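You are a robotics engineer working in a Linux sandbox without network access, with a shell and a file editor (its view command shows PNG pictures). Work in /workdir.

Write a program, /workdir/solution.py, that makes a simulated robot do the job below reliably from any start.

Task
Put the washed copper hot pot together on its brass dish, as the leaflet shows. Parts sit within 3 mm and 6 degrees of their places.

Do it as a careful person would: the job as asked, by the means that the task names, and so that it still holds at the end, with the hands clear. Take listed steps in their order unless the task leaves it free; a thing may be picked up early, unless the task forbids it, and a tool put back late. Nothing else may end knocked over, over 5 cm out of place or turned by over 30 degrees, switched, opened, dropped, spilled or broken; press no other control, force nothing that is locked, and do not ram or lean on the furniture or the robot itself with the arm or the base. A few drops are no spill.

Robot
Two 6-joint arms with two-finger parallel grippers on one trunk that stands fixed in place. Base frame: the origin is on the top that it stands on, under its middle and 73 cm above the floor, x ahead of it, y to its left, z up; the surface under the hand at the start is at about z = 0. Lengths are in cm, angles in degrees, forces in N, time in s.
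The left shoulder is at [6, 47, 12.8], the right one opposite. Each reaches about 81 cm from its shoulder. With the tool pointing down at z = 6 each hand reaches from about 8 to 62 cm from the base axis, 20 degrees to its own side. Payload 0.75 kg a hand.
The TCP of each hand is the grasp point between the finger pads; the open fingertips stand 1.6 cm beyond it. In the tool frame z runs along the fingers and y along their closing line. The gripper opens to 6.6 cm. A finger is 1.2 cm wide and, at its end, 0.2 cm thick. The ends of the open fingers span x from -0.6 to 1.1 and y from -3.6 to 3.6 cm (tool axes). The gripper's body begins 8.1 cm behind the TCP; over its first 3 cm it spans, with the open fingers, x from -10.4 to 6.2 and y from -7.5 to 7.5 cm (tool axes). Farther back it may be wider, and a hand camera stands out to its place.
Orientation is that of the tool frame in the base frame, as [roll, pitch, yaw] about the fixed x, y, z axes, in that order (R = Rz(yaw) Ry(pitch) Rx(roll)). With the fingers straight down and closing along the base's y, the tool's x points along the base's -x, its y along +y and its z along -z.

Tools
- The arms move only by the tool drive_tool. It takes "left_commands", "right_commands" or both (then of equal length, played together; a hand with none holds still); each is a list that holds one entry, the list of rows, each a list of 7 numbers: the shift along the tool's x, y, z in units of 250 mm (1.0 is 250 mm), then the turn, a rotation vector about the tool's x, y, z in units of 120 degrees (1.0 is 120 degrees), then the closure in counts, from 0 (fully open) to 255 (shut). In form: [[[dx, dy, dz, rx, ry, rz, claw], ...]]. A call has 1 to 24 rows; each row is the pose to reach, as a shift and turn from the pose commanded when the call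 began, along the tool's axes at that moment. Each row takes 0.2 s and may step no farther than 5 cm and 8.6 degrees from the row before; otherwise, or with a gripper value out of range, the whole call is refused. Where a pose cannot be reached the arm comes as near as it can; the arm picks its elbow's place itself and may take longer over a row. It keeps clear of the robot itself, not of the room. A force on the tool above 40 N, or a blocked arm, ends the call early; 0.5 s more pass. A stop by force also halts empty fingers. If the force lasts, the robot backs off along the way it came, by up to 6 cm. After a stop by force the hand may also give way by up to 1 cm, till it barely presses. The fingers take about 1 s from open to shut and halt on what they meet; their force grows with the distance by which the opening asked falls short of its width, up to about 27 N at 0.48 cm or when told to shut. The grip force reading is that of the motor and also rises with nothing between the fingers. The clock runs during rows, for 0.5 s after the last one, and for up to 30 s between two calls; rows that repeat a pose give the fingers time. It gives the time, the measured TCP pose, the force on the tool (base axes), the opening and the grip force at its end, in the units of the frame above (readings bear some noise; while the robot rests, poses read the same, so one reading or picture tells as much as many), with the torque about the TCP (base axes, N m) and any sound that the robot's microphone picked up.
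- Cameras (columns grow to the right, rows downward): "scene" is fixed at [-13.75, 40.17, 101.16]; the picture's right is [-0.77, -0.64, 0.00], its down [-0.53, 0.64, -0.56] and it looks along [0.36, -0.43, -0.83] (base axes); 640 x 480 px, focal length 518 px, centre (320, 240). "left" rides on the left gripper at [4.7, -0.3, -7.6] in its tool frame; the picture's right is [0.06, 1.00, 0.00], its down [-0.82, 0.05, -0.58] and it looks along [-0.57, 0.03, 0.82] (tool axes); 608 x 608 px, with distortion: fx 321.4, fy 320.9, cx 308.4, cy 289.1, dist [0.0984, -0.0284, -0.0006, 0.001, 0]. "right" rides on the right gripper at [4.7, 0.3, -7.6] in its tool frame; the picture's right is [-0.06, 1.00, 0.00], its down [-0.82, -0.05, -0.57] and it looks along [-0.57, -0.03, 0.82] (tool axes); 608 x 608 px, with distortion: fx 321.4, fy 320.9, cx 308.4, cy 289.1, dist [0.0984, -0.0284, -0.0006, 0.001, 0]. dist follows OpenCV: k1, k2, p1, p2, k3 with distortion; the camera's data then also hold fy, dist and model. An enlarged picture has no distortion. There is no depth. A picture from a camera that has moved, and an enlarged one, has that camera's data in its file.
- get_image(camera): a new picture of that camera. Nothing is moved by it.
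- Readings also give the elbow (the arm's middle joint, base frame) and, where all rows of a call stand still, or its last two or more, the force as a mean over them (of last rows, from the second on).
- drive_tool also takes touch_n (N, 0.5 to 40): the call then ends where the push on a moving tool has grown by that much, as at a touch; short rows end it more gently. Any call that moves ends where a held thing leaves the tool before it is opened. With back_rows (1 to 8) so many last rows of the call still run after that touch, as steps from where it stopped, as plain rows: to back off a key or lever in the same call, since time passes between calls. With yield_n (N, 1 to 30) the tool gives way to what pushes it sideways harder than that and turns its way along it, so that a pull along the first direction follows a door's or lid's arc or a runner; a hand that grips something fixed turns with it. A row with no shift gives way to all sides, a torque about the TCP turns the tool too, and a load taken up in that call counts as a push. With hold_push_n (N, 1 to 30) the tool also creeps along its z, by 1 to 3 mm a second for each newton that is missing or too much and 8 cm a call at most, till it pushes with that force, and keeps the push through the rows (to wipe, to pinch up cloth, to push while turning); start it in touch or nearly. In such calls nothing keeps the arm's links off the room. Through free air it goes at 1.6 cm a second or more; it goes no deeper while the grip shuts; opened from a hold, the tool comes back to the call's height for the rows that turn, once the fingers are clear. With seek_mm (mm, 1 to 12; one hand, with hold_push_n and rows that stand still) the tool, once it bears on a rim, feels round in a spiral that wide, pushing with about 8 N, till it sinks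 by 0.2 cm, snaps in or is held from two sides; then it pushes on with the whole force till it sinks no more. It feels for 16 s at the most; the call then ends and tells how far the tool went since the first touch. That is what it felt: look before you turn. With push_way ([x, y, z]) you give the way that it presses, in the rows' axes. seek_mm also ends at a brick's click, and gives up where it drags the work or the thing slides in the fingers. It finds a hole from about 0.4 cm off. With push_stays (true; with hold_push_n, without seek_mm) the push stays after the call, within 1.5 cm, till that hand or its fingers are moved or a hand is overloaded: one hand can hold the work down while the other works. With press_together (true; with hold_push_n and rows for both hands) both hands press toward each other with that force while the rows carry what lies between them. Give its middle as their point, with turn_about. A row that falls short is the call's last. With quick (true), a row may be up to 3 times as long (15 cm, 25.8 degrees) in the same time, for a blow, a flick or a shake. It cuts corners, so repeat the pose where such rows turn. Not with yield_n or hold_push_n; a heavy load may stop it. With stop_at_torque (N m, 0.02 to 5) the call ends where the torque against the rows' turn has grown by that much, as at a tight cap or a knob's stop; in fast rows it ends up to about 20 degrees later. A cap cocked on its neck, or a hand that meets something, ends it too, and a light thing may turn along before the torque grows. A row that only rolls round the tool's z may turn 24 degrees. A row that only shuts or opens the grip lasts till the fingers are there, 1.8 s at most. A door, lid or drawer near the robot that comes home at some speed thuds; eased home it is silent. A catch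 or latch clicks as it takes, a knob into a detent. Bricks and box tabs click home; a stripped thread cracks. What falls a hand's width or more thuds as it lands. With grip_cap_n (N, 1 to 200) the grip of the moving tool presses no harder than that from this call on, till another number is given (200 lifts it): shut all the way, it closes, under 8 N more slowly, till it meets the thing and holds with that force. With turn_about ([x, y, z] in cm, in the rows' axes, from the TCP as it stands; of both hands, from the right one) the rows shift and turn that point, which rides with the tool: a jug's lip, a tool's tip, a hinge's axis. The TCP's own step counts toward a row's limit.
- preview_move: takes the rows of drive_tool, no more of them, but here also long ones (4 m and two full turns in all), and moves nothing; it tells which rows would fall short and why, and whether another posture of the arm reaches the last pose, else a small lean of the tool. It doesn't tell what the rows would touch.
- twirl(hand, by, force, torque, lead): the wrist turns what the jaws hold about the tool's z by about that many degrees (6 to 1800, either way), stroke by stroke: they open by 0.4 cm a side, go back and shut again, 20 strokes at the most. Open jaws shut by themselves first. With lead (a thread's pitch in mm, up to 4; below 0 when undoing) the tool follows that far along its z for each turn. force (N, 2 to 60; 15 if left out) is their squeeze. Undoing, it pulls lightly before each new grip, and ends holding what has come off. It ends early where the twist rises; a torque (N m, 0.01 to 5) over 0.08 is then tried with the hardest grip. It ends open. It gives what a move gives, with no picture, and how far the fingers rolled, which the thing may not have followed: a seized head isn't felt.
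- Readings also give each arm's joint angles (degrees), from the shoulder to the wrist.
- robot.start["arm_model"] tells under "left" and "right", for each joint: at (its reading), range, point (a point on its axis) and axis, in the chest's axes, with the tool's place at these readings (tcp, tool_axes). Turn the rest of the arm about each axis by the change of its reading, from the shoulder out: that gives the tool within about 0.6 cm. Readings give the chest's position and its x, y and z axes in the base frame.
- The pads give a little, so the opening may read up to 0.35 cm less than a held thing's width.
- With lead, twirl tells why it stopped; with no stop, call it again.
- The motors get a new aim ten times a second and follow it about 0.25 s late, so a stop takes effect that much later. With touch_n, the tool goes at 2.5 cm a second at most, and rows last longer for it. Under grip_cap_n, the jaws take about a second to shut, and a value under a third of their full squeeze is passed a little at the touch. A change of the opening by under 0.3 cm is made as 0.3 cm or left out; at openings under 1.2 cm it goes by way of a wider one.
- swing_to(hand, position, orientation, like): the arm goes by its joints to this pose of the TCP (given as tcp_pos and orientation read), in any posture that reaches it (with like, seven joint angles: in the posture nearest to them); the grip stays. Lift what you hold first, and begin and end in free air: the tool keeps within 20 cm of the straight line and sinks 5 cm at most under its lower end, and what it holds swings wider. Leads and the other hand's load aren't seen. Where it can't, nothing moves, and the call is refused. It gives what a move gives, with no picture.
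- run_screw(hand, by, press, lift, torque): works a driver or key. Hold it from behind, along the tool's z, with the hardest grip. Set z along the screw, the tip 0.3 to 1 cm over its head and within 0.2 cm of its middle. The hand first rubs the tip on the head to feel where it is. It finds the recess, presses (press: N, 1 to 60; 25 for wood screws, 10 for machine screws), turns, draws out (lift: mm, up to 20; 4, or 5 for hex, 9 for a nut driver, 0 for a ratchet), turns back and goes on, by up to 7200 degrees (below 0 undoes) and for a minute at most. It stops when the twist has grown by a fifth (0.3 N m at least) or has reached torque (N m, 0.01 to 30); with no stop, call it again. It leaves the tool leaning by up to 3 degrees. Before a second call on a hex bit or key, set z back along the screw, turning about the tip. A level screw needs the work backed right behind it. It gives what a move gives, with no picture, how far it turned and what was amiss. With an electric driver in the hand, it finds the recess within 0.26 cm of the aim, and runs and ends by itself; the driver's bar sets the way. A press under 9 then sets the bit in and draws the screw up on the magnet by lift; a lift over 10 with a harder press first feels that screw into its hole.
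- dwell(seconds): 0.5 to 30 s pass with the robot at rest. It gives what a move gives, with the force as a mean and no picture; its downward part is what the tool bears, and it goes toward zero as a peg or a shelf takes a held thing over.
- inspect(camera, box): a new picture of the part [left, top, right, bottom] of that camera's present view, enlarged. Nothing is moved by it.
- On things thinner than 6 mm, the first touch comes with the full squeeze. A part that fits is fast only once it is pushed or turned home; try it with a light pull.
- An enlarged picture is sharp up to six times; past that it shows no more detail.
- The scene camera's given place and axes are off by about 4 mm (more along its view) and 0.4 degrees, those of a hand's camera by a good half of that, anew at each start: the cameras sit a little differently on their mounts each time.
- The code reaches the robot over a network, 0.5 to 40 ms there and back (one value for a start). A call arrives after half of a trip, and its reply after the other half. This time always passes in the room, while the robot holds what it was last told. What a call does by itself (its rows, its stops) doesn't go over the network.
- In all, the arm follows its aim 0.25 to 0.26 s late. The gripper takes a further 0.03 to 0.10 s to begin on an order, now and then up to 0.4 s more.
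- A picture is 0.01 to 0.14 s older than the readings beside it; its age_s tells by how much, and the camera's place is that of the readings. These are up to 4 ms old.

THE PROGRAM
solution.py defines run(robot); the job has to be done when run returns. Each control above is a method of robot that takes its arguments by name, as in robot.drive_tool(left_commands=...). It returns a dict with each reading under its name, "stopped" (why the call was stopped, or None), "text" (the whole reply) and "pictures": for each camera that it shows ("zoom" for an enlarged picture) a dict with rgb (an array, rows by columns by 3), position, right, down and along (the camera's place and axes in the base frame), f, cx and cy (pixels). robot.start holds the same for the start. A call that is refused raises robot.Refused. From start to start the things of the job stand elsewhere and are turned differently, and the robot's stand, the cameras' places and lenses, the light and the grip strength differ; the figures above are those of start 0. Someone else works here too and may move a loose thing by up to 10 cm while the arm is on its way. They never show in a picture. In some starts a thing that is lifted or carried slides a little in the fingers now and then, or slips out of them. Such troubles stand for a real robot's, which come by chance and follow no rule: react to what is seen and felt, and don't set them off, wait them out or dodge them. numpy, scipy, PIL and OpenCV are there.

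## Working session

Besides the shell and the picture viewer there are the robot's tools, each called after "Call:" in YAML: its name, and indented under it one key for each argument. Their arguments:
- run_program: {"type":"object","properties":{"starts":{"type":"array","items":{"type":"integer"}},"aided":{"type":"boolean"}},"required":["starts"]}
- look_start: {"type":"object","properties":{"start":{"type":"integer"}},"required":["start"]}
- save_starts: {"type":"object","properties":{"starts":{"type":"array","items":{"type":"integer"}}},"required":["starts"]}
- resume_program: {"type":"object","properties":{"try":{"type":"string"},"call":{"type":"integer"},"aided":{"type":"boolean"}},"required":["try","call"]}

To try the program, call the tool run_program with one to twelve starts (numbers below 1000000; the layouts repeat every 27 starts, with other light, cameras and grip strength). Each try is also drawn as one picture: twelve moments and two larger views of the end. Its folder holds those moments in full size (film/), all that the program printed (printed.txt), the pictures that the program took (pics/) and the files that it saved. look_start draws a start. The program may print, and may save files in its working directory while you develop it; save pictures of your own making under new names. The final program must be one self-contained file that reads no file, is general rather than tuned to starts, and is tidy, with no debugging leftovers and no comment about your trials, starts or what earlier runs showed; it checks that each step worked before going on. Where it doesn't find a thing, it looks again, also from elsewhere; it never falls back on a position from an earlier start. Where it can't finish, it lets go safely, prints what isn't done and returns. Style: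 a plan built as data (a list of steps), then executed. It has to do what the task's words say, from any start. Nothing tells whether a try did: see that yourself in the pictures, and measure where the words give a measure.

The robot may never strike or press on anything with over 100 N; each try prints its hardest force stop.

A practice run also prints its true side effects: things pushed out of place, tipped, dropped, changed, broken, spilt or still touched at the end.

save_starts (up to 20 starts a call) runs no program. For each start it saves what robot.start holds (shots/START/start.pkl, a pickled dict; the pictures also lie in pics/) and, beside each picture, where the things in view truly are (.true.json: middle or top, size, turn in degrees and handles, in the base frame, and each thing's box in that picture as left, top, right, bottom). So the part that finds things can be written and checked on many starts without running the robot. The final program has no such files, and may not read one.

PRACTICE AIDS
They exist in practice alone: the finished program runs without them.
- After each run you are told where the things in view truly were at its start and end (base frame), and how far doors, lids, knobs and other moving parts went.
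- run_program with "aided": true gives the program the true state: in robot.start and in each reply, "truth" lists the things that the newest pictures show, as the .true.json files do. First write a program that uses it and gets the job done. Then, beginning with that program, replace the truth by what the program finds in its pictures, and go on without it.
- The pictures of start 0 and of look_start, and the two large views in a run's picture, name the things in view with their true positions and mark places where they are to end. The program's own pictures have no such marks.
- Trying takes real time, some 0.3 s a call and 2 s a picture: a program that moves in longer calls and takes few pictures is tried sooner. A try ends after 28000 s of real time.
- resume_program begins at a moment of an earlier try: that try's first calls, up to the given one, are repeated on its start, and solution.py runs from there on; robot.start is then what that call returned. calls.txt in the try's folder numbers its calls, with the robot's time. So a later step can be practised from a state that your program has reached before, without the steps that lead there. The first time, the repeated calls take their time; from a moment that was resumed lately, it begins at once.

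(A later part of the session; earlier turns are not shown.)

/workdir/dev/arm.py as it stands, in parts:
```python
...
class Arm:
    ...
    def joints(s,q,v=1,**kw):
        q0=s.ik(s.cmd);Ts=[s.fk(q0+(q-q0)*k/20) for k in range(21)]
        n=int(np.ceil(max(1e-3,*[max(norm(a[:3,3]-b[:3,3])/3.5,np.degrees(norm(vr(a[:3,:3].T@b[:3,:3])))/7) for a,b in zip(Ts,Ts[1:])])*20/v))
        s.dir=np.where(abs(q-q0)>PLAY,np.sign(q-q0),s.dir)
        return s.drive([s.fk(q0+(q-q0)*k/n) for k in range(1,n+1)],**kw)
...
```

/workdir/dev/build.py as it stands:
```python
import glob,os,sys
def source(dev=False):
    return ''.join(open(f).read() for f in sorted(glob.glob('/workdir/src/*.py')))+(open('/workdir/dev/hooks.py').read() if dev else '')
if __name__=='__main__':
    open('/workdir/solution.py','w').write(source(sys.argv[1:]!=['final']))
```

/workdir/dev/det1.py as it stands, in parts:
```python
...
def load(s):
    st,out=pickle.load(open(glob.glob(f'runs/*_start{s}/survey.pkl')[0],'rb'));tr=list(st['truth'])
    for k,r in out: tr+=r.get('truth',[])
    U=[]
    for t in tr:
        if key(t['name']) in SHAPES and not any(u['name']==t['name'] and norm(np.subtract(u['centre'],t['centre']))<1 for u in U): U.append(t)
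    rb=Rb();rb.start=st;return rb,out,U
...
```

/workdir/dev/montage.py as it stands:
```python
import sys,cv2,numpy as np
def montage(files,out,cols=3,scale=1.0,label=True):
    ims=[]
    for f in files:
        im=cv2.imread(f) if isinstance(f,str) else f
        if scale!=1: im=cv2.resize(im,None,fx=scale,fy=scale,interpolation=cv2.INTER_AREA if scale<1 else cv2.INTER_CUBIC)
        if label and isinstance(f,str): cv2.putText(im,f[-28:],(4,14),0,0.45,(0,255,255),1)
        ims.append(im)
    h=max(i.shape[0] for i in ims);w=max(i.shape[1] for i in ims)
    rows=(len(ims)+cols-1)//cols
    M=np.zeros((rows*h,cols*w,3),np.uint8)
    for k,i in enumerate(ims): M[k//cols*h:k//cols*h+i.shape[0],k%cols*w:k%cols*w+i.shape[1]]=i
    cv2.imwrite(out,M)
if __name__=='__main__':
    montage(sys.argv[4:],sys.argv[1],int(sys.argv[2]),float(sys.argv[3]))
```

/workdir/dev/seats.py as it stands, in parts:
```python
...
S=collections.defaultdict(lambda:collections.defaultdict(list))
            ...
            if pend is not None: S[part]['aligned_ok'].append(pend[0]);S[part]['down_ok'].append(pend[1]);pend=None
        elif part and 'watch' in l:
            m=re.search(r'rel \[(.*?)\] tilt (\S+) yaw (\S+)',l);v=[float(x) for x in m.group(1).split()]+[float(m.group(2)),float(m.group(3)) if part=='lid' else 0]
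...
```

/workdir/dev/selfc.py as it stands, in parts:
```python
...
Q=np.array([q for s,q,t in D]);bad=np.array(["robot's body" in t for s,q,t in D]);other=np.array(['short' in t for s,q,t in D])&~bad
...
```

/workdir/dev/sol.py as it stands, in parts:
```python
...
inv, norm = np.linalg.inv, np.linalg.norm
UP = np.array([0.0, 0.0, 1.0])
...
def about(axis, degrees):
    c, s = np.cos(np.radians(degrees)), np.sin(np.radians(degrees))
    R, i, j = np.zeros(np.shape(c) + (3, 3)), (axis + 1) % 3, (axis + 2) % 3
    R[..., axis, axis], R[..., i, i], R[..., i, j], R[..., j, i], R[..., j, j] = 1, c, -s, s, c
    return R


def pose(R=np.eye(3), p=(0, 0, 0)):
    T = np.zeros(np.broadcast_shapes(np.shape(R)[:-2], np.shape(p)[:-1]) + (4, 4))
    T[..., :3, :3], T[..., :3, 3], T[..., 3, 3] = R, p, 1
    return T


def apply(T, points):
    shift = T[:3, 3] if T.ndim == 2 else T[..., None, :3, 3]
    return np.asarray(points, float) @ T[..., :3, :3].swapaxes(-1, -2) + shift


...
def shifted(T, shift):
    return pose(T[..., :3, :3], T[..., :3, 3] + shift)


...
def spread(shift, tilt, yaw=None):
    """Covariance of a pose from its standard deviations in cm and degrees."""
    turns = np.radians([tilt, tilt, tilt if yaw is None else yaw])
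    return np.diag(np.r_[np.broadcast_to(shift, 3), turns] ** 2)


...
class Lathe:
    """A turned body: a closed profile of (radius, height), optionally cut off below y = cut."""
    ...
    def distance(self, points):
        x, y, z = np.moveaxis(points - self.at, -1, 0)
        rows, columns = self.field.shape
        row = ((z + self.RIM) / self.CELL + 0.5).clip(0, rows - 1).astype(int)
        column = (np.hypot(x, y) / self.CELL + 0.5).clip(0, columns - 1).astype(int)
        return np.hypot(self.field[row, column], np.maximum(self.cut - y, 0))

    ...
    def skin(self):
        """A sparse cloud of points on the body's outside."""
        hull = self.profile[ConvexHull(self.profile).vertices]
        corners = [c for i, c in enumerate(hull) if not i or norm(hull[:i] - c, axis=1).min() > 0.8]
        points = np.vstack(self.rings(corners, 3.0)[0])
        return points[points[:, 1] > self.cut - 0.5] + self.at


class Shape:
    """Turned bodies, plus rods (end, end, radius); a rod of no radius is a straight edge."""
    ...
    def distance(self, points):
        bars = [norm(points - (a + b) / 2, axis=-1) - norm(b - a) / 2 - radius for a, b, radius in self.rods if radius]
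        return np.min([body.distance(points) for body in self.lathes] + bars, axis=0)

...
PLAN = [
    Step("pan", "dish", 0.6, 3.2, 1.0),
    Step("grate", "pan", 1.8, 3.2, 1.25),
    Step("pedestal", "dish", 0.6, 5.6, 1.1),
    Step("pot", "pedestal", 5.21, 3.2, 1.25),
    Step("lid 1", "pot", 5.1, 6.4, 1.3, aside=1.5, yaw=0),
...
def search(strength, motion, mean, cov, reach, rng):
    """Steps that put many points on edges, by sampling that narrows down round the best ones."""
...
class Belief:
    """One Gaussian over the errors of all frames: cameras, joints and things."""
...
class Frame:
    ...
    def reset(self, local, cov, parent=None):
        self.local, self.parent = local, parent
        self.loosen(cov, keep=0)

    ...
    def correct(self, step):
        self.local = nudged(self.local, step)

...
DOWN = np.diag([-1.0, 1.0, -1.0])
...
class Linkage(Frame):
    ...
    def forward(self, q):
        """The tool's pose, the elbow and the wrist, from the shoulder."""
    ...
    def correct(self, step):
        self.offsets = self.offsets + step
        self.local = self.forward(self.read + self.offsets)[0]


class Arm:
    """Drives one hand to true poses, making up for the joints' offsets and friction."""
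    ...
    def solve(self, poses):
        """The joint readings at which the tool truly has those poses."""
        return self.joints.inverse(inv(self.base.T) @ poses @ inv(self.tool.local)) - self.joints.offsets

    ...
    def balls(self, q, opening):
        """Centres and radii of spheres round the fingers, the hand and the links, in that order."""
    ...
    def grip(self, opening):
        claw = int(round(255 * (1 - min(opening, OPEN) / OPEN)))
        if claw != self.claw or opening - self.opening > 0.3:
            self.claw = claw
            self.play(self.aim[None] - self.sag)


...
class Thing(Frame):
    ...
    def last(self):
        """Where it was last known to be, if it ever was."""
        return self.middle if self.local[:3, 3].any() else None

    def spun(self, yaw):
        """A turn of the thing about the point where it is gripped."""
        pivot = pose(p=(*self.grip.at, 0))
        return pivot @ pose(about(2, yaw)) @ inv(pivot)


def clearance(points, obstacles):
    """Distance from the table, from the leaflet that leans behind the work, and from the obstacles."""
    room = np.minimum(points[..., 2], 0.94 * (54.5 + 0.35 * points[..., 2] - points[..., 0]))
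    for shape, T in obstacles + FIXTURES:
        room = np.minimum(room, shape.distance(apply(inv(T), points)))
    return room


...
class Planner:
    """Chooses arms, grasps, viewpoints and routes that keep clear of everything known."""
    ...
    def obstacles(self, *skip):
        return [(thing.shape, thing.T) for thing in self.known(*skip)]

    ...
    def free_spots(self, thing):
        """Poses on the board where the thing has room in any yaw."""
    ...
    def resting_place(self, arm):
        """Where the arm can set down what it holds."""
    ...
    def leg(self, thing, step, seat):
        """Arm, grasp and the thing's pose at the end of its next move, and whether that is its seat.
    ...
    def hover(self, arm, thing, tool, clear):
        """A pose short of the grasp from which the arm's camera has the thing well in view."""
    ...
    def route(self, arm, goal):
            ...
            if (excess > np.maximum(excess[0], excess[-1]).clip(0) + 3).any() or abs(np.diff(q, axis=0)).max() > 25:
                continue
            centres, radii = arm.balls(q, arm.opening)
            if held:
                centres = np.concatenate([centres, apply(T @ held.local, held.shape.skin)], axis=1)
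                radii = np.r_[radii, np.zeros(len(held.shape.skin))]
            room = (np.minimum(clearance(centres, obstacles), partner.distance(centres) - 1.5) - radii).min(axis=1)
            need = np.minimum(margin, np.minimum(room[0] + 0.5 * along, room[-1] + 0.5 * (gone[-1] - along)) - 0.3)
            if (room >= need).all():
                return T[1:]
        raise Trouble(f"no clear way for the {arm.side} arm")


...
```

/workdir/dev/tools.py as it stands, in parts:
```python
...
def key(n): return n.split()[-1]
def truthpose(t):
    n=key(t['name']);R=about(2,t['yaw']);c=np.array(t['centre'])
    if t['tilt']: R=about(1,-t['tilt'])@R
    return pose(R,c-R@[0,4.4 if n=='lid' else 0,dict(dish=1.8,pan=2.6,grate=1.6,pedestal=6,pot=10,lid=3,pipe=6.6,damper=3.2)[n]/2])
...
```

```bash
cd /workdir; cat dev/plantest.py; awk -F'[][]' '$2>=45 && $2<=63' runs/023_start204/log.txt | grep -v "   fit" | cut -c1-250; d=runs/023_start216/v; python3 dev/montage.py /tmp/m.jpg 2 1 $d/0034*.jpg $d/0035*.jpg $d/0038*.jpg $d/0039*.jpg; python3 -c "
import cv2; cv2.imwrite('/tmp/m.png', cv2.imread('/tmp/m.jpg'))"
```

```text
from tools import *
import sol
ALL=pickle.load(open('dev/truth.pkl','rb'))
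class Rb: pass
def put(arm,T):
    q=arm.solve(T);arm.joints.read=q;arm.joints.correct(0)
def park(arm): return pose(DOWN,arm.shoulder[:3,3]*[1,1,0]+[22,0,25])
for s in map(int,sys.argv[1].split(',')) if len(sys.argv)>1 else range(27):
    rb=Rb();rb.start=pickle.load(open(f'shots/{s}/start.pkl','rb'));B=Belief();arms=[Arm(rb,B,h) for h in('left','right')]
    things={n:Thing(B,n) for n in ['dish']+[p.part for p in PLAN]};k=0
    for t in ALL[s]:
        n=key(t['name'])
        if n=='lid': k+=1;n=f'lid {k}'
        if n in things: things[n].local=truthpose(t);things[n].known=True
    P=Planner(arms,things);out=[];t0=time.time()
    for a in arms: put(a,park(a))
    for step in PLAN:
        th=things[step.part]
        if not th.known: th.reset(things[step.on].T@pose(p=step.rise*UP),spread(1,1));continue
        seat=things[step.on].T@pose(about(2,step.yaw or 0),step.rise*UP)
        if step.part=='lid 1':
            l=[things['lid 1'],things['lid 2']];src=[P.source_costs(x) for x in l];tg=[P.seat_costs(th,step,seat@pose(about(2,y))) for y in(0,180)]
            c=np.array([[P.transfer_cost(a,b) for b in tg] for a in src])
            if c[0,1]+c[1,0]<c[0,0]+c[1,1]: l[0].local,l[1].local=l[1].local,l[0].local
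        txt=step.part[:4]+':'
        try:
            for it in range(3):
                arm,G,T,final=P.leg(th,step,seat);lean=angle(G[:3,2],-UP)*np.sign((G[:3,2]@G[:3,0]*0+G[2,0])*-1 or 1)
                q1=arm.solve(th.T@G);q2=arm.solve(T@G)
                txt+=f"{arm.side[0].upper()}{lean:.0f}"+('' if final else '>')
                arm.opening=th.grip.room
                h=P.hover(arm,th,th.T@G,th.shape.skin[:,2].max()-th.grip.low+1.3);r=P.route(arm,h);txt+=f"@{angle(apply(inv(h@arm.camera.local),th.middle),UP):.0f}";put(arm,shifted(th.T@G,3*UP));th.reset(inv(G),spread(1,1),arm.tool);arm.held=th;arm.opening=th.grip.width
                hov=T@pose(p=(0,step.aside,step.high))@G if final else shifted(T@G,3*UP)
                r=P.route(arm,hov);put(arm,hov);txt+=f"(n{len(r)} b{min(q1[2],arm.joints.read[2]):.0f})"
                if final:
                    o=P.other(arm);o.opening=6.6;tg=apply(T,[0,0,1.]);v=P.vantages(o,tg,24,28,[(arm.body(20),np.eye(4))]+P.obstacles(th,*[x for x in things.values() if norm((x.T-T)[:2,3])<1]),unit(arm.camera.T[:3,3]-tg))
                    P.route(o,v[0]);e=(v[0]@o.camera.local)[:3,3]-tg;txt+=f"v{norm(e):.0f}/{90-angle(e,UP):.0f}"
                arm.held=None;th.reset(T,spread(1,1));put(arm,shifted(T@G,4*UP));P.route(arm,park(arm));put(arm,park(arm))
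                if final: break
        except Trouble as e:
            txt+=' !!'+str(e);th.reset(seat,spread(1,1))
            for a in arms: a.held=None;put(a,park(a))
        out.append(txt)
    print(s,f'{time.time()-t0:.0f}s',' '.join(out),flush=True)
[50] PICK grate right lean 0 [ 13.36 -14.29   0.12] tilt 1 q [ 77.  19. 111.  -1.  48.   6.] t 109.0
[50]   route right 20 to [ 13.4  -14.33  10.62] zmax 24.8 q [ 77.  10. 104.  -1.  65.   6.]
[51]   grip 6.6 -> 6.6
[54]   settle 2 calls, off [-0.03  0.01 -0.07] 0.3 sag [ 0.08 -0.48  0.09  0.84 -0.22 -0.58]
[55]   grip 6.6 -> 6.6
[55]   settle 0 calls, off [ 0.    0.02 -0.02] 0.8 sag [ 0.08 -0.48  0.09  0.84 -0.22 -0.58]
[56]   glide off [0.04 0.1  0.42] lag-sag [-0.05  0.64  0.13  0.18 -0.29 -0.46]
[62] TEXT stopped in row 3 (right hand): the force on the tool passed its limit at 40 N (the reading []
[62] TROUBLE in glide the right arm was stopped on its way
[62] RECOVER
[62]   grip 6.6 -> 6.6
[62]   grip 6.6 -> 6.6
[62]   grip 6.6 -> 6.6
[63]   grip 6.6 -> 6.6
[63] SURVEY
[63]   route right 21 to [ 27.01 -47.01  25.82] zmax 25.8 q [ -1. -17.  99.  -1.  97.   4.]
```

View /tmp/m.png

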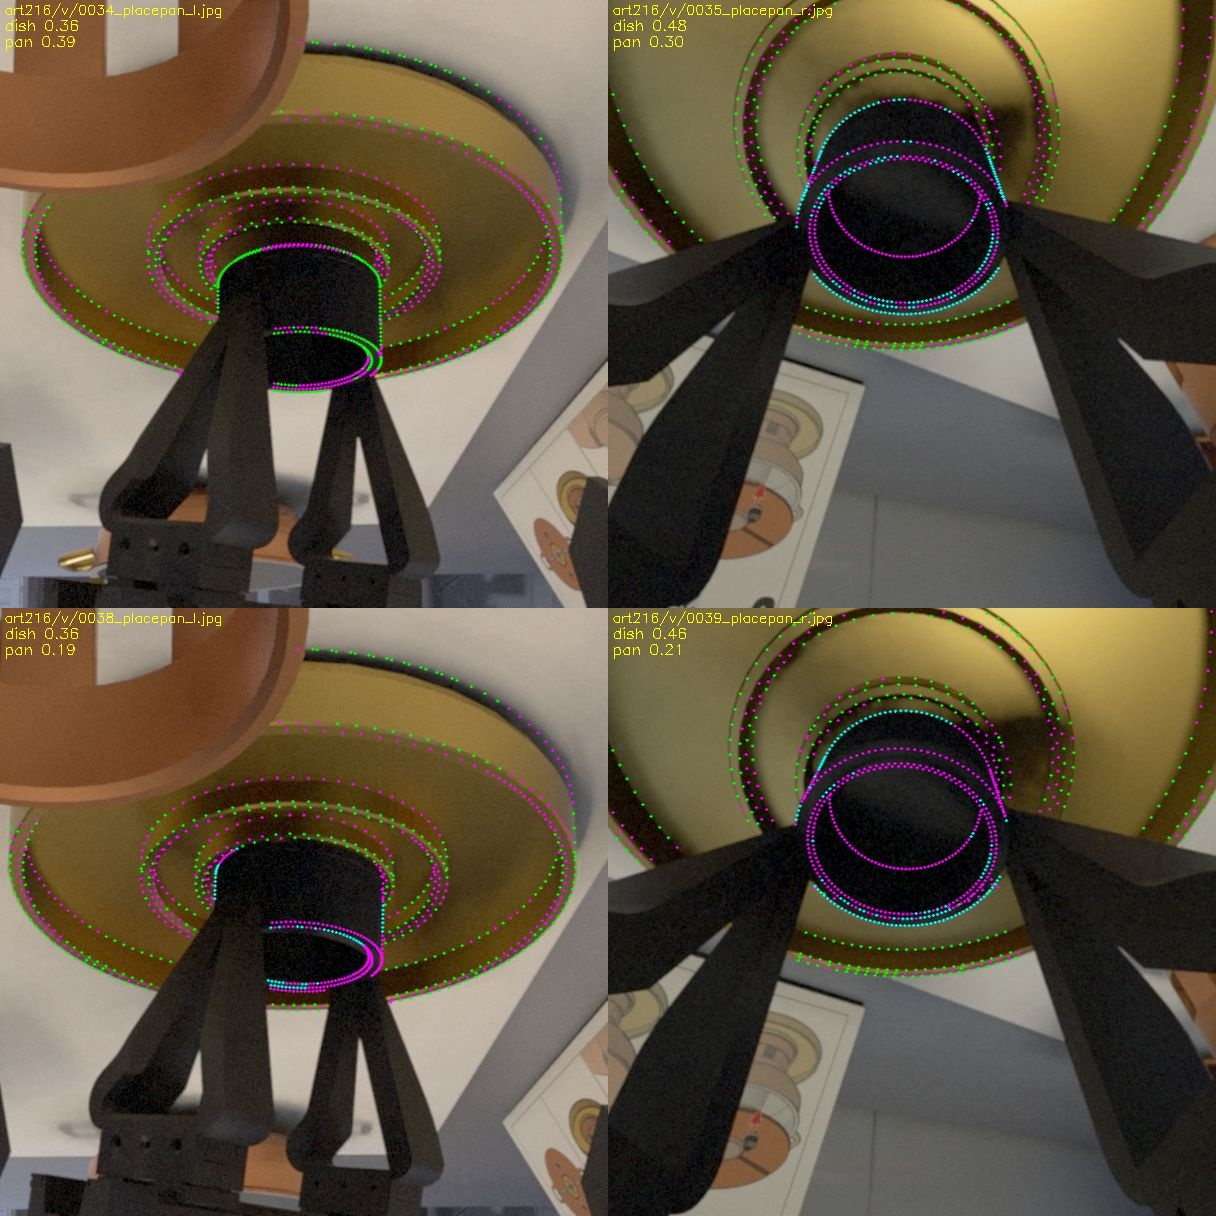

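```bash
cd /workdir; cat > dev/stress.py <<'E'
# random loose positions; full leg + routes + set-down routes
from tools import *
import sol,collections
ALL=pickle.load(open('dev/truth.pkl','rb'))
class Rb: pass
def put(arm,T):
    q=arm.solve(T);arm.joints.read=q;arm.joints.correct(0)
def park(arm): return pose(DOWN,arm.shoulder[:3,3]+[21,0,13])
rng=np.random.default_rng(int(sys.argv[1]));N=collections.Counter();fails=[];t0=time.time()
while time.time()-t0<float(sys.argv[2]):
    s=int(rng.integers(27))
    rb=Rb();rb.start=pickle.load(open(f'shots/{s}/start.pkl','rb'));B=Belief();arms=[Arm(rb,B,h) for h in('left','right')]
    things={n:Thing(B,n) for n in ['dish']+[p.part for p in PLAN]};k=0
    for t in ALL[s]:
        n=key(t['name'])
        if n=='lid': k+=1;n=f'lid {k}'
        if n in things: things[n].local=truthpose(t);things[n].known=True
    P=Planner(arms,things)
    for a in arms: put(a,park(a));a.opening=6.6
    i=int(rng.choice([0,1,2,3,3,4,4,4,5,5,5,6,7]))
    for step in PLAN[:i]:
        things[step.part].reset(things[step.on].T@pose(about(2,step.yaw if step.yaw is not None else rng.uniform(0,360)),step.rise*UP),spread(1,1));things[step.part].known=True
    step=PLAN[i];th=things[step.part];seat=things[step.on].T@pose(about(2,step.yaw or 0),step.rise*UP)
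    if not th.known: continue
    if rng.random()<.4:
        sp=P.free_spots(th);th.local=sp[rng.integers(len(sp))]@th.spun(rng.uniform(0,360))
    else:
        T=shifted(th.T@th.spun(rng.uniform(-60,60)),np.r_[rng.uniform(-7,7,2),0])
        if (clearance(apply(T,th.shape.skin)+UP,P.obstacles(th))).min()<.5: continue
        th.local=T
    N['cases']+=1;what='';start=th.T[:3,3].copy()
    def route(arm,goal,w):
        global what;what=w;global last;last=(arm,goal);return P.route(arm,goal)
    try:
        for it in range(3):
            what='leg';arm,G,T,final=P.leg(th,step,seat)
            h=P.hover(arm,th,th.T@G,th.shape.skin[:,2].max()-th.grip.low+1.3);route(arm,h,'hover');put(arm,shifted(th.T@G,3*UP));th.reset(inv(G),spread(1,1),arm.tool);arm.held=th;arm.opening=th.grip.width
            hov=T@pose(p=(0,step.aside,step.high))@G if final else shifted(T@G,3*UP)
            route(arm,hov,'carry' if final else 'relay');put(arm,hov)
            if final:
                put(arm,shifted(T@G,(step.low+3.5)*UP));what='rest';R=P.resting_place(arm);route(arm,shifted(R,3*UP)@G,'back')
            arm.held=None;arm.opening=6.6;th.reset(T,spread(1,1));put(arm,shifted(T@G,(th.shape.skin[:,2].max()-th.grip.low+2)*UP));route(arm,park(arm),'park');put(arm,park(arm))
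            if final: break
            N['relays']+=1
        else: N['loop']+=1;print('loop',s,step.part,start)
    except Trouble as e:
        N[what]+=1;print(s,step.part,what,start,'dish',things['dish'].T[:2,3],e,flush=True)
        if what not in('leg','rest'):
            for a in arms: a.robot=None
            fails.append((P,arms.index(last[0]),last[1],what,step.part))
print(N);pickle.dump(fails,open(f'/tmp/fails{sys.argv[1]}.pkl','wb'))
E
export OMP_NUM_THREADS=1; (timeout 400 python3 dev/stress.py 1 240 > /tmp/s1.txt 2>&1 &) ; sleep 3; timeout 400 python3 dev/stress.py 2 240 > /tmp/s2.txt 2>&1; sleep 10; cat /tmp/s1.txt /tmp/s2.txt
```

```text
9 lid 2 leg [ 26.18 -19.95   0.8 ] dish [35.6  6.6] no arm can move the lid 2 from where it lies
12 lid 1 back [43.23 39.04  0.8 ] dish [40.3  9.9] no clear way for the left arm
Counter({'cases': 125, 'relays': 17, 'leg': 1, 'back': 1})
15 lid 1 carry [34.49  7.2   0.8 ] dish [31.1 -8.9] no clear way for the right arm
6 lid 2 back [25.29 16.34  0.8 ] dish [ 31.7 -21.5] no clear way for the right arm
6 lid 2 back [24.6  14.95  0.8 ] dish [ 31.7 -21.5] no clear way for the right arm
Counter({'cases': 136, 'relays': 17, 'back': 2, 'carry': 1})
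```

```bash
cd /workdir; cat > dev/routedbg.py <<'E'
from tools import *
import sol,inspect as I,textwrap
src=textwrap.dedent(I.getsource(Planner.route))
src=src.replace("            continue\n","            LOG.append(('joint',np.unravel_index((excess-np.maximum(excess[0], excess[-1]).clip(0)).argmax(),excess.shape)[1],abs(np.diff(q, axis=0)).max()));continue\n").replace("        if (room >= need).all():","        i=(room-need).argmin();LOG.append(('room',margin,round((room-need).min(),2),round(room[i],2),i,len(room),int((np.minimum(clearance(centres, obstacles), partner.distance(centres) - 1.5) - radii)[i].argmin()),room[0].round(2),room[-1].round(2)))\n        if (room >= need).all():")
sol.LOG=[];exec(src,sol.__dict__)
for f in sorted(glob.glob('/tmp/fails*.pkl')):
    for P,a,goal,what,part in pickle.load(open(f,'rb')):
        sol.LOG.clear();arm=P.arms[a]
        try: sol.route(P,arm,goal);print('ok now');continue
        except Trouble: pass
        print(what,part,'q0',arm.joints.read.round(),'q1',arm.solve(goal).round())
        import collections
        print('  ',collections.Counter((l[0],int(l[1])) for l in sol.LOG if l[0]=='joint'))
        for l in sorted((l for l in sol.LOG if l[0]=='room'),key=lambda l:-l[2])[:2]: print('  ',*l)
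E
timeout 300 python3 dev/routedbg.py
```

```text
back lid 1 q0 [-46.  37.  51. -16.  80.  54.] q1 [-66.  43.  66.   3.  52.  -8.]
   Counter({('joint', 2): 134})
   room 1.5 -1.35 0.15 42 49 101 0.69 1.61
   room 1.5 -1.43 0.07 29 36 101 0.69 1.61
carry lid 1 q0 [ 76.  51.  51. -16.  65.  51.] q1 [ 41.  17.  76.  19.  79. -71.]
   Counter({('joint', 2): 124})
   room 1.5 -0.97 0.53 7 52 77 2.8 2.08
   room 1.5 -0.97 0.53 7 63 77 2.8 2.08
back lid 2 q0 [ 61. -13. 118. -39.  55.  70.] q1 [ 32.  47.  66.  44.  62. -93.]
   Counter({('joint', 2): 88, ('joint', 0): 36, ('joint', 4): 22})
   room 2.6 -0.57 0.67 53 61 67 0.69 0.15
   room 2.6 -0.57 0.67 55 63 67 0.69 0.15
back lid 2 q0 [  30.   29.   66.   27.   99. -117.] q1 [ 35.  47.  61.  31.  64. -82.]
   Counter({('joint', 2): 124, ('joint', 4): 16})
   room 1.5 -0.59 0.91 33 41 67 0.69 0.71
   room 1.5 -0.59 0.91 32 39 67 0.69 0.71
```

```bash
cd /workdir; for f in dev/selfc.py dev/selfc2.py dev/selfc3.py; do echo "# $f"; cat $f; done; ls runs/022_start0 runs/020* runs/019*; grep -l "robot's body" runs/*/log.txt
```

```text
# dev/selfc.py
from tools import *
import re,collections
D=pickle.load(open('/workdir/runs/022_start0/prev.pkl','rb'))
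c=collections.Counter(re.sub(r'[-\d.]+','#',t)[:260] for s,q,t in D)
for k,v in c.most_common(6): print(v,repr(k))
class Rb: pass
rb=Rb();rb.start=pickle.load(open('/workdir/shots/0/start.pkl','rb'));B=Belief();arm=Arm(rb,B,'right')
Q=np.array([q for s,q,t in D]);bad=np.array(["robot's body" in t for s,q,t in D]);other=np.array(['short' in t for s,q,t in D])&~bad
print(bad.sum(),other.sum(),len(D))
def seg(P,a,b):
    t=(((P-a)*(b-a)).sum(-1)/((b-a)**2).sum(-1)).clip(0,1);return norm(P-a-t[...,None]*(b-a),axis=-1)
C,R=arm.balls(Q,6.6);C=C[:,:-8]-arm.shoulder[:3,3];R=R[:-8];T,el,wr=arm.joints.forward(Q)
col=(seg(C,np.array([0,0,-12.8]),np.zeros(3))-R).min(1);up=(seg(C,np.zeros(3),el[:,None])-R).min(1)
for name,d in(('column',col),('upper',up),('min',np.minimum(col,up))):
    print(name,[f'{lo}:{bad[(d>=lo)&(d<lo+1)].sum()}/{((d>=lo)&(d<lo+1)).sum()}' for lo in range(-2,14)])
print(collections.Counter(re.search(r'joint (\d) at',t).group(1) for s,q,t in D if 'at its end' in t))
for j in '1234567':
    q=np.array([q for s,q,t in D if f'joint {j} at' in t])
    if len(q): print(j,len(q),q.min(0).round(),q.max(0).round())
ok=~bad&~other;print('ok range',Q[ok].min(0).round(),Q[ok].max(0).round())
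S=apply(inv(T),np.zeros((1,3)))[:,0]
az=np.degrees(np.arctan2(S[:,1],S[:,0]));rho=np.hypot(S[:,0],S[:,1]);m=np.minimum(col,up)
for lo in range(-180,180,30):
    k=(az>=lo)&(az<lo+30);print(lo,'bad m max',m[k&bad].max(initial=0).round(1),'n',(k&bad).sum(),'ok m min',np.sort(m[k&ok])[:3].round(1),'bad rho max',rho[k&bad].max(initial=0).round(1),'ok rho min',np.sort(rho[k&ok])[:3].round(1))
im=np.full((700,700,3),255,np.uint8)
for s,b,o in zip(S,bad,other):
    if not o: cv2.circle(im,(int(350+s[0]*11),int(350+s[1]*11)),3,(0,0,255) if b else (0,160,0),-1)
cv2.imwrite('/tmp/m.png',im)
# dev/selfc2.py
exec(open('/workdir/dev/selfc.py').read().split('print(collections.Counter(re.search')[0].replace('print(','(lambda *a:0)('))
from scipy.optimize import minimize
ok=~bad&~other;use=bad|ok
# generic: hand = balls (free), body = balls (free, in the frame that turns with the azimuth or fixed)
Rz=about(2,Q[:,0]);Ru=Rz@about(1,Q[:,1])
def margin(p,detail=False):
    H=np.array([(p[0],s*p[1],p[2]) for s in(1,-1)]+[(p[3],0,p[4]),(p[5],0,p[6]),(0,0,p[7])]+[(0,s*p[8],p[9]) for s in(1,-1)]);Hr=np.array([p[10],p[10],p[11],p[12],p[13],p[14],p[14]])
    P=apply(T,H)
    d1=seg(P,np.array([p[15],0,-12.8]),np.array([p[15],0,p[16]]))-Hr
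    d2=seg(P,np.zeros(3),el[:,None])-Hr+p[17]
    return np.minimum(d1,d2).min(1)
def loss(p):
    m=margin(p);return np.logaddexp(0,np.where(bad,m,-m)/.4)[use].sum()+.02*((p-p0)**2).sum()
p0=np.array([0,5,-10,-8,-10,6,-9,-16,4,-2,10,10,10,11,8,0,0,2.])
r=minimize(loss,p0);m=margin(r.x);print(r.x.round(1),r.fun,'wrong',((m>0)&bad).sum(),((m<0)&ok).sum(),np.sort(m[bad])[-6:].round(1),np.sort(m[ok])[:6].round(1))
for name,f in dict(tcp=lambda:np.hypot(*T[:,:2,3].T),wrist=lambda:norm(wr,axis=1),bend=lambda:Q[:,2]).items():
    v=f();print(name,np.percentile(v[bad],[0,50,90,100]).round(1),np.percentile(v[ok],[0,2,10,50]).round(1))
for zc in(-8,-10,-12,-14):
    P=apply(T,[[0,0,zc]]);d=np.minimum(seg(P,np.array([0,0,-12.8]),np.zeros(3)),seg(P,np.zeros(3),el[:,None]))[:,0]
    print(zc,np.sort(d[bad])[-5:].round(1),[(ok&(d<t)).sum() for t in np.sort(d[bad])[-5:]])
# dev/selfc3.py
exec(open('/workdir/dev/selfc.py').read().split('print(collections.Counter(re.search')[0].replace('print(','(lambda *a:0)('))
from scipy.optimize import minimize
ok=~bad&~other;use=bad|ok
C,R=arm.balls(Q,6.6);C=C-arm.shoulder[:3,3]*[1,1,0];sh=np.array([0,0,12.8])
rho=np.hypot(C[...,0],C[...,1])
def cyl(r,h,x=0): return np.hypot((np.hypot(C[...,0]-x,C[...,1])-r).clip(0),(C[...,2]-h).clip(0))-R
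def parts(p): return np.stack([cyl(p[0],p[1],p[5])[:,:-8].min(1),cyl(p[2],p[3])[:,:-8].min(1),(seg(C,sh,sh+el[:,None])-R-p[4])[:,:-8].min(1)],1)-p[6]
def loss(p):
    m=parts(p).min(1);return np.logaddexp(0,np.where(bad,m,-m)/.4)[use].sum()+.02*((p-p0)**2).sum()
for p0 in np.array([[9,3,5,15,3,0,1.],[7,8,5,15,3,0,2.]]):
    r=minimize(loss,p0,method='Powell');M=parts(r.x);m=M.min(1);print(r.x.round(1),r.fun,'wrong',((m>0)&bad).sum(),((m<0)&ok).sum(),np.sort(m[bad])[-8:].round(1),np.sort(m[ok])[:8].round(1),np.bincount(M[bad].argmin(1)))
k=np.flatnonzero(bad);k=k[np.argsort(-m[k])[:10]]
for i in k: print(Q[i].round(),(T[i,:3,3]+sh).round(),M[i].round(1),D[i][2].split('short by')[1][:24])
runs/019_start201:
calls.txt
film
film.png
printed.txt
solution.py

runs/020_start20:
pics

runs/022_start0:
calls.txt
film
film.png
pics
prev.pkl
printed.txt
solution.py
runs/018_start202/log.txt
runs/021_start204/log.txt
runs/023_start217/log.txt
```

```bash
cd /workdir; cat > dev/selfc4.py <<'E'
exec(open('/workdir/dev/selfc.py').read().split('print(collections.Counter(re.search')[0].replace('print(','(lambda *a:0)('))
ok=~bad&~other
def m(Q,fix):
    C,R=arm.balls(Q,6.6);r=np.min([s.distance(apply(inv(T),C)) for s,T in fix],axis=0)-R
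    return r[:,:-8].min(1),r[:,:-8].argmin(1)
mir=lambda q:np.array(q,float)*[-1,1,1,-1,1,-1]
ev=mir([[-57,-5,135,22,70,-142],[-50,-9,137,17,64,46],[-53,0,131,19,72,-152]])
for wide,foot,thin,high in((11.4,8.8,5,16),(12,9.5,6,18),(12.5,10,7,18),(11.4,8.8,7,18),(11.4,12,8,20)):
    fix=[(Shape([Lathe([(0, 0), (wide, 0), (wide, foot), (thin, foot), (thin, high), (0, high)])]), pose(p=(6,-47,0)))]
    d,i=m(Q,fix);print(wide,foot,thin,high,'bad',np.sort(d[bad])[-8:].round(1),'ok<.9',(d[ok]<.9).sum(),'of',ok.sum(),'events',*m(ev,fix))
T,el,wr=arm.joints.forward(ev);print(T[:,:3,3]+[0,0,12.8],np.hypot(*T[:,:2,3].T))
Tq=arm.joints.forward(Q)[0];r=np.hypot(*Tq[:,:2,3].T);z=Tq[:,2,3]+12.8
for lo in range(10,26,2):
    k=(r>=lo)&(r<lo+2)&(z<9);print(lo,bad[k].sum(),ok[k].sum())
for lo in range(110,160,5):
    k=(Q[:,2]>=lo)&(Q[:,2]<lo+5);print('bend',lo,bad[k].sum(),ok[k].sum())
E
timeout 100 python3 dev/selfc4.py; grep -n "robot's body" -B6 runs/018_start202/log.txt | grep -v "   fit" | cut -c1-200 | head -20
```

```text
11.4 8.8 5 16 bad [-0.2 -0.2 -0.2 -0.2 -0.2 -0.2 -0.1  0.8] ok<.9 107 of 673 events [ 0.   -0.3   1.59] [16  7 18]
12 9.5 6 18 bad [-0.4 -0.4 -0.4 -0.4 -0.4 -0.4 -0.4 -0.4] ok<.9 176 of 673 events [-0.74 -0.99  0.85] [18  8 18]
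12.5 10 7 18 bad [-0.6 -0.6 -0.6 -0.6 -0.4 -0.4 -0.4 -0.4] ok<.9 222 of 673 events [-1.41 -1.55  0.25] [18  8 18]
11.4 8.8 7 18 bad [-0.4 -0.4 -0.3 -0.2 -0.2 -0.2 -0.2 -0.2] ok<.9 174 of 673 events [ 0.   -0.3   1.59] [16  7 18]
11.4 12 8 20 bad [-1.  -1.  -1.  -1.  -1.  -0.9 -0.8 -0.7] ok<.9 307 of 673 events [-0.7 -1.1  1.3] [18  8 18]
[[13.72  8.22  6.27]
 [13.78  8.26  5.63]
 [14.28  8.67  6.11]] [15.99 16.07 16.7 ]
10 50 0
12 39 6
14 30 18
16 9 34
18 2 38
20 1 30
22 0 37
24 0 36
bend 110 0 0
bend 115 0 0
bend 120 0 166
bend 125 2 185
bend 130 5 123
bend 135 24 100
bend 140 48 59
bend 145 53 28
bend 150 19 10
bend 155 6 2
563-[296]   grip 6.6 -> 6.55
565-[299]   settle 2 calls, off [-0.01  0.07 -0.03] 0.2 sag [-0.08  0.18 -0.13  0.25  0.19 -0.18]
567-[300]   grip 6.6 -> 6.55
568-[300]   settle 0 calls, off [0.02 0.13 0.03] 0.4 sag [-0.08  0.18 -0.13  0.25  0.19 -0.18]
569:[301] TEXT None ["right hand out of reach, approached as far as the arm can: row 9 (row 9: the arm would meet the robot's body; short by 0.6 cm and 2.0 degrees)"]
```

```bash
cd /workdir; python3 dev/seats.py 'runs/023*' | grep -v miss; cat > dev/cum.py <<'E'
from tools import *
for run in sorted(glob.glob('runs/'+sys.argv[1])):
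    F=pickle.load(open(run+'/fits.pkl','rb'));calls=sorted({r['call'] for r in F})[-2:];txt=''
    for c in calls:
        d={r['name']:r['T'] for r in F if r['call']==c}
        ref=d.get('dish',d.get('pot'))
        if ref is not None: txt+=' | '+('dish' if 'dish' in d else 'pot')+': '+' '.join(f"{k[:4]} {(T-ref)[:2,3]}" for k,T in d.items() if T is not ref)
    print(run[9:],txt)
E
python3 dev/cum.py '023*'; for r in runs/023*; do echo $r $(awk '/PLACE/{p=$3 $4} /watch/{l[p]=$5" "$6" "$7" "$8} END{for(k in l) print k,l[k],";"}' $r/log.txt | grep -v "lid\|pan\|grate" | sed 's/left\|right//' | sort); done
```

```text
start204 
start208 
start210 
start211 
start212 
start213 
start214 
start215 
start216 
start217 
runs/023_start204 damper [ 0.06 0.05 -0.01] ; pedestal [-0.09 0.1 -0.01] tilt ; pipe [ 0.11 0.06 -0.04] ; pot [0.09 0.15 0. ] ;
runs/023_start208 damper [ 0.17 0.04 -0.02] ; pedestal [-0.02 -0.03 -0.01] tilt ; pipe [-0.03 -0. -0. ] ; pot [-0.04 0.18 0.04] tilt ;
runs/023_start210 damper [-0.09 -0.01 -0.03] tilt ; pedestal [-0.06 0.05 -0.02] tilt ; pipe [-0.06 0.1 -0.03] tilt ; pot [-0.01 0.13 -0.03] tilt ;
runs/023_start211 damper [ 0.07 0.02 -0. ; pedestal [ 0.05 -0.14 -0.02] ; pipe [ 0.02 -0.14 -0.03] ; pot [-0.12 -0.03 -0.02] tilt ;
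runs/023_start212 damper [-0.1 -0.06 -0.05] tilt ; pedestal [ 0.07 -0.01 -0. ; pipe [ 0.17 0.03 -0.06] ; pot [ 0.01 -0.02 -0.02] ;
runs/023_start213 damper [-0.08 -0.04 -0.02] tilt ; pedestal [-0.11 -0.01 -0.02] tilt ; pipe [-0.02 -0.03 -0.07] tilt ; pot [ 0.02 0.05 -0.02] ;
runs/023_start214 damper [ 0.06 -0.06 0. ; pedestal [ 0.09 -0.05 -0.03] ; pipe [-0.09 -0.07 -0.06] tilt ; pot [-0.12 0.1 0. ] ;
runs/023_start215 damper [ 0. -0.05 -0.02] ; pedestal [ 0.02 0.08 -0.03] ; pipe [ 0.01 -0.01 -0.08] ; pot [-0.06 0.07 0. ] ;
runs/023_start216 damper [ 0.03 -0. 0. ; pedestal [ 0.1 0.05 -0. ; pipe [-0.09 -0.11 -0.04] tilt ; pot [ 0.05 -0. -0.04] ;
runs/023_start217 damper [ 0.08 0.01 -0.01] ; pedestal [-0. -0.12 -0.02] tilt ; pipe [ 0.01 -0.09 -0.08] ; pot [0.08 0.17 0.01] tilt ;Traceback (most recent call last):
  File "/workdir/dev/seats.py", line 16, in <module>
    m=re.search(r'rel \[(.*?)\] tilt (\S+) yaw (\S+)',l);v=[float(x) for x in m.group(1).split()]+[float(m.group(2)),float(m.group(3)) if part=='lid' else 0]
                                                                              ^^^^^^^
AttributeError: 'NoneType' object has no attribute 'group'
```

```bash
cd /workdir; sed -i "s/elif part and 'watch' in l:/elif part and 'watch None' in l:/" dev/seats.py; cat >> dev/seats.py <<'E'
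for p,d in S.items():
    a,b=np.array(d['aligned_ok']),np.array(d['down_ok']);f=np.array(d['free'])
    print(p,'rms aligned',np.sqrt((a[:,:2]**2).sum(1).mean()).round(3),'down',np.sqrt((b[:,:2]**2).sum(1).mean()).round(3),'change',np.sqrt(((b-a)[:,:2]**2).sum(1).mean()).round(3),'free',np.sqrt((f[:,:2]**2).sum(1).mean()).round(3),'max',np.sort(np.hypot(*f[:,:2].T))[-3:])
E
python3 dev/seats.py 'runs/023*' 'runs/021*' | grep -v "miss\|_ok\|  free"
```

```text
pan tries 26 ok 18
grate tries 18 ok 18
pedestal tries 27 ok 18
pot tries 29 ok 18
lid tries 76 ok 38
pipe tries 18 ok 18
damper tries 16 ok 16
pan rms aligned 0.171 down 0.098 change 0.172 free 0.057 max [0.08 0.09 0.09]
grate rms aligned 0.1 down 0.116 change 0.142 free 0.1 max [0.11 0.12 0.16]
pedestal rms aligned 0.114 down 0.092 change 0.133 free 0.093 max [0.13 0.13 0.15]
pot rms aligned 0.105 down 0.141 change 0.148 free 0.137 max [0.18 0.19 0.19]
lid rms aligned 0.109 down 0.092 change 0.131 free 0.084 max [0.16 0.17 0.18]
pipe rms aligned 0.11 down 0.12 change 0.174 free 0.114 max [0.17 0.17 0.18]
damper rms aligned 0.093 down 0.084 change 0.109 free 0.084 max [0.09 0.12 0.17]
```

```bash
cd /workdir; cat > dev/aud.py <<'E'
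import re,glob,collections,numpy as np
S=collections.defaultdict(list)
for run in sorted(glob.glob('runs/02[13]*')+glob.glob('runs/018*')):
    part=None;built=set();cur=[];free=False
    for l in open(run+'/log.txt'):
        m=re.search(r'PLACE (\w+( \d)?)',l)
        if m: part=m.group(1);free=False;cur=[]
        elif 'PICK' in l or 'SURVEY' in l or 'RECOVER' in l: part=None
        elif part and 'release' in l: free=True;cur=[]
        m=re.search(r'fit (\w) (\w+( \d)?) (OK|BAD) +([\d.]+)/(\d+)/([\d.]+)',l)
        if m and part and free: cur.append((m.group(2),float(m.group(5)),int(m.group(6)),float(m.group(7))))
        if part and free and 'watch None' in l:
            for n in {c[0] for c in cur}-{part}:
                v=[c for c in cur if c[0]==n and c[3]>=.45 and c[2]>=25]
                S[part,n].append(max([c[1] for c in v],default=np.nan))
            cur=[]
for k,v in sorted(S.items()):
    v=np.array(v);g=v[~np.isnan(v)];print(k,len(v),len(g),np.sort(g)[:5])
E
python3 dev/aud.py
```

```text
('damper', 'lid 1') 18 1 [0.62]
('damper', 'lid 2') 17 1 [0.61]
('damper', 'pipe') 18 18 [0.38 0.4  0.45 0.49 0.49]
('damper', 'pot') 11 0 []
('grate', 'dish') 22 0 []
('grate', 'pan') 22 0 []
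('lid 1', 'dish') 17 0 []
('lid 1', 'grate') 1 0 []
('lid 1', 'pedestal') 8 0 []
('lid 1', 'pot') 24 24 [0.53 0.56 0.56 0.56 0.57]
('lid 2', 'dish') 10 0 []
('lid 2', 'grate') 2 0 []
('lid 2', 'lid 1') 20 20 [0.46 0.48 0.49 0.51 0.52]
('lid 2', 'pedestal') 4 0 []
('lid 2', 'pot') 20 0 []
('pan', 'dish') 22 22 [0.45 0.45 0.47 0.48 0.48]
('pedestal', 'dish') 22 22 [0.39 0.41 0.41 0.43 0.46]
('pedestal', 'grate') 22 22 [0.42 0.45 0.47 0.48 0.49]
('pedestal', 'pan') 3 0 []
('pipe', 'dish') 2 0 []
('pipe', 'grate') 2 0 []
('pipe', 'lid 1') 20 19 [0.46 0.48 0.49 0.51 0.52]
('pipe', 'lid 2') 20 20 [0.44 0.48 0.48 0.5  0.53]
('pipe', 'pot') 20 0 []
('pot', 'dish') 21 1 [0.43]
('pot', 'grate') 3 0 []
('pot', 'pedestal') 21 0 []
```

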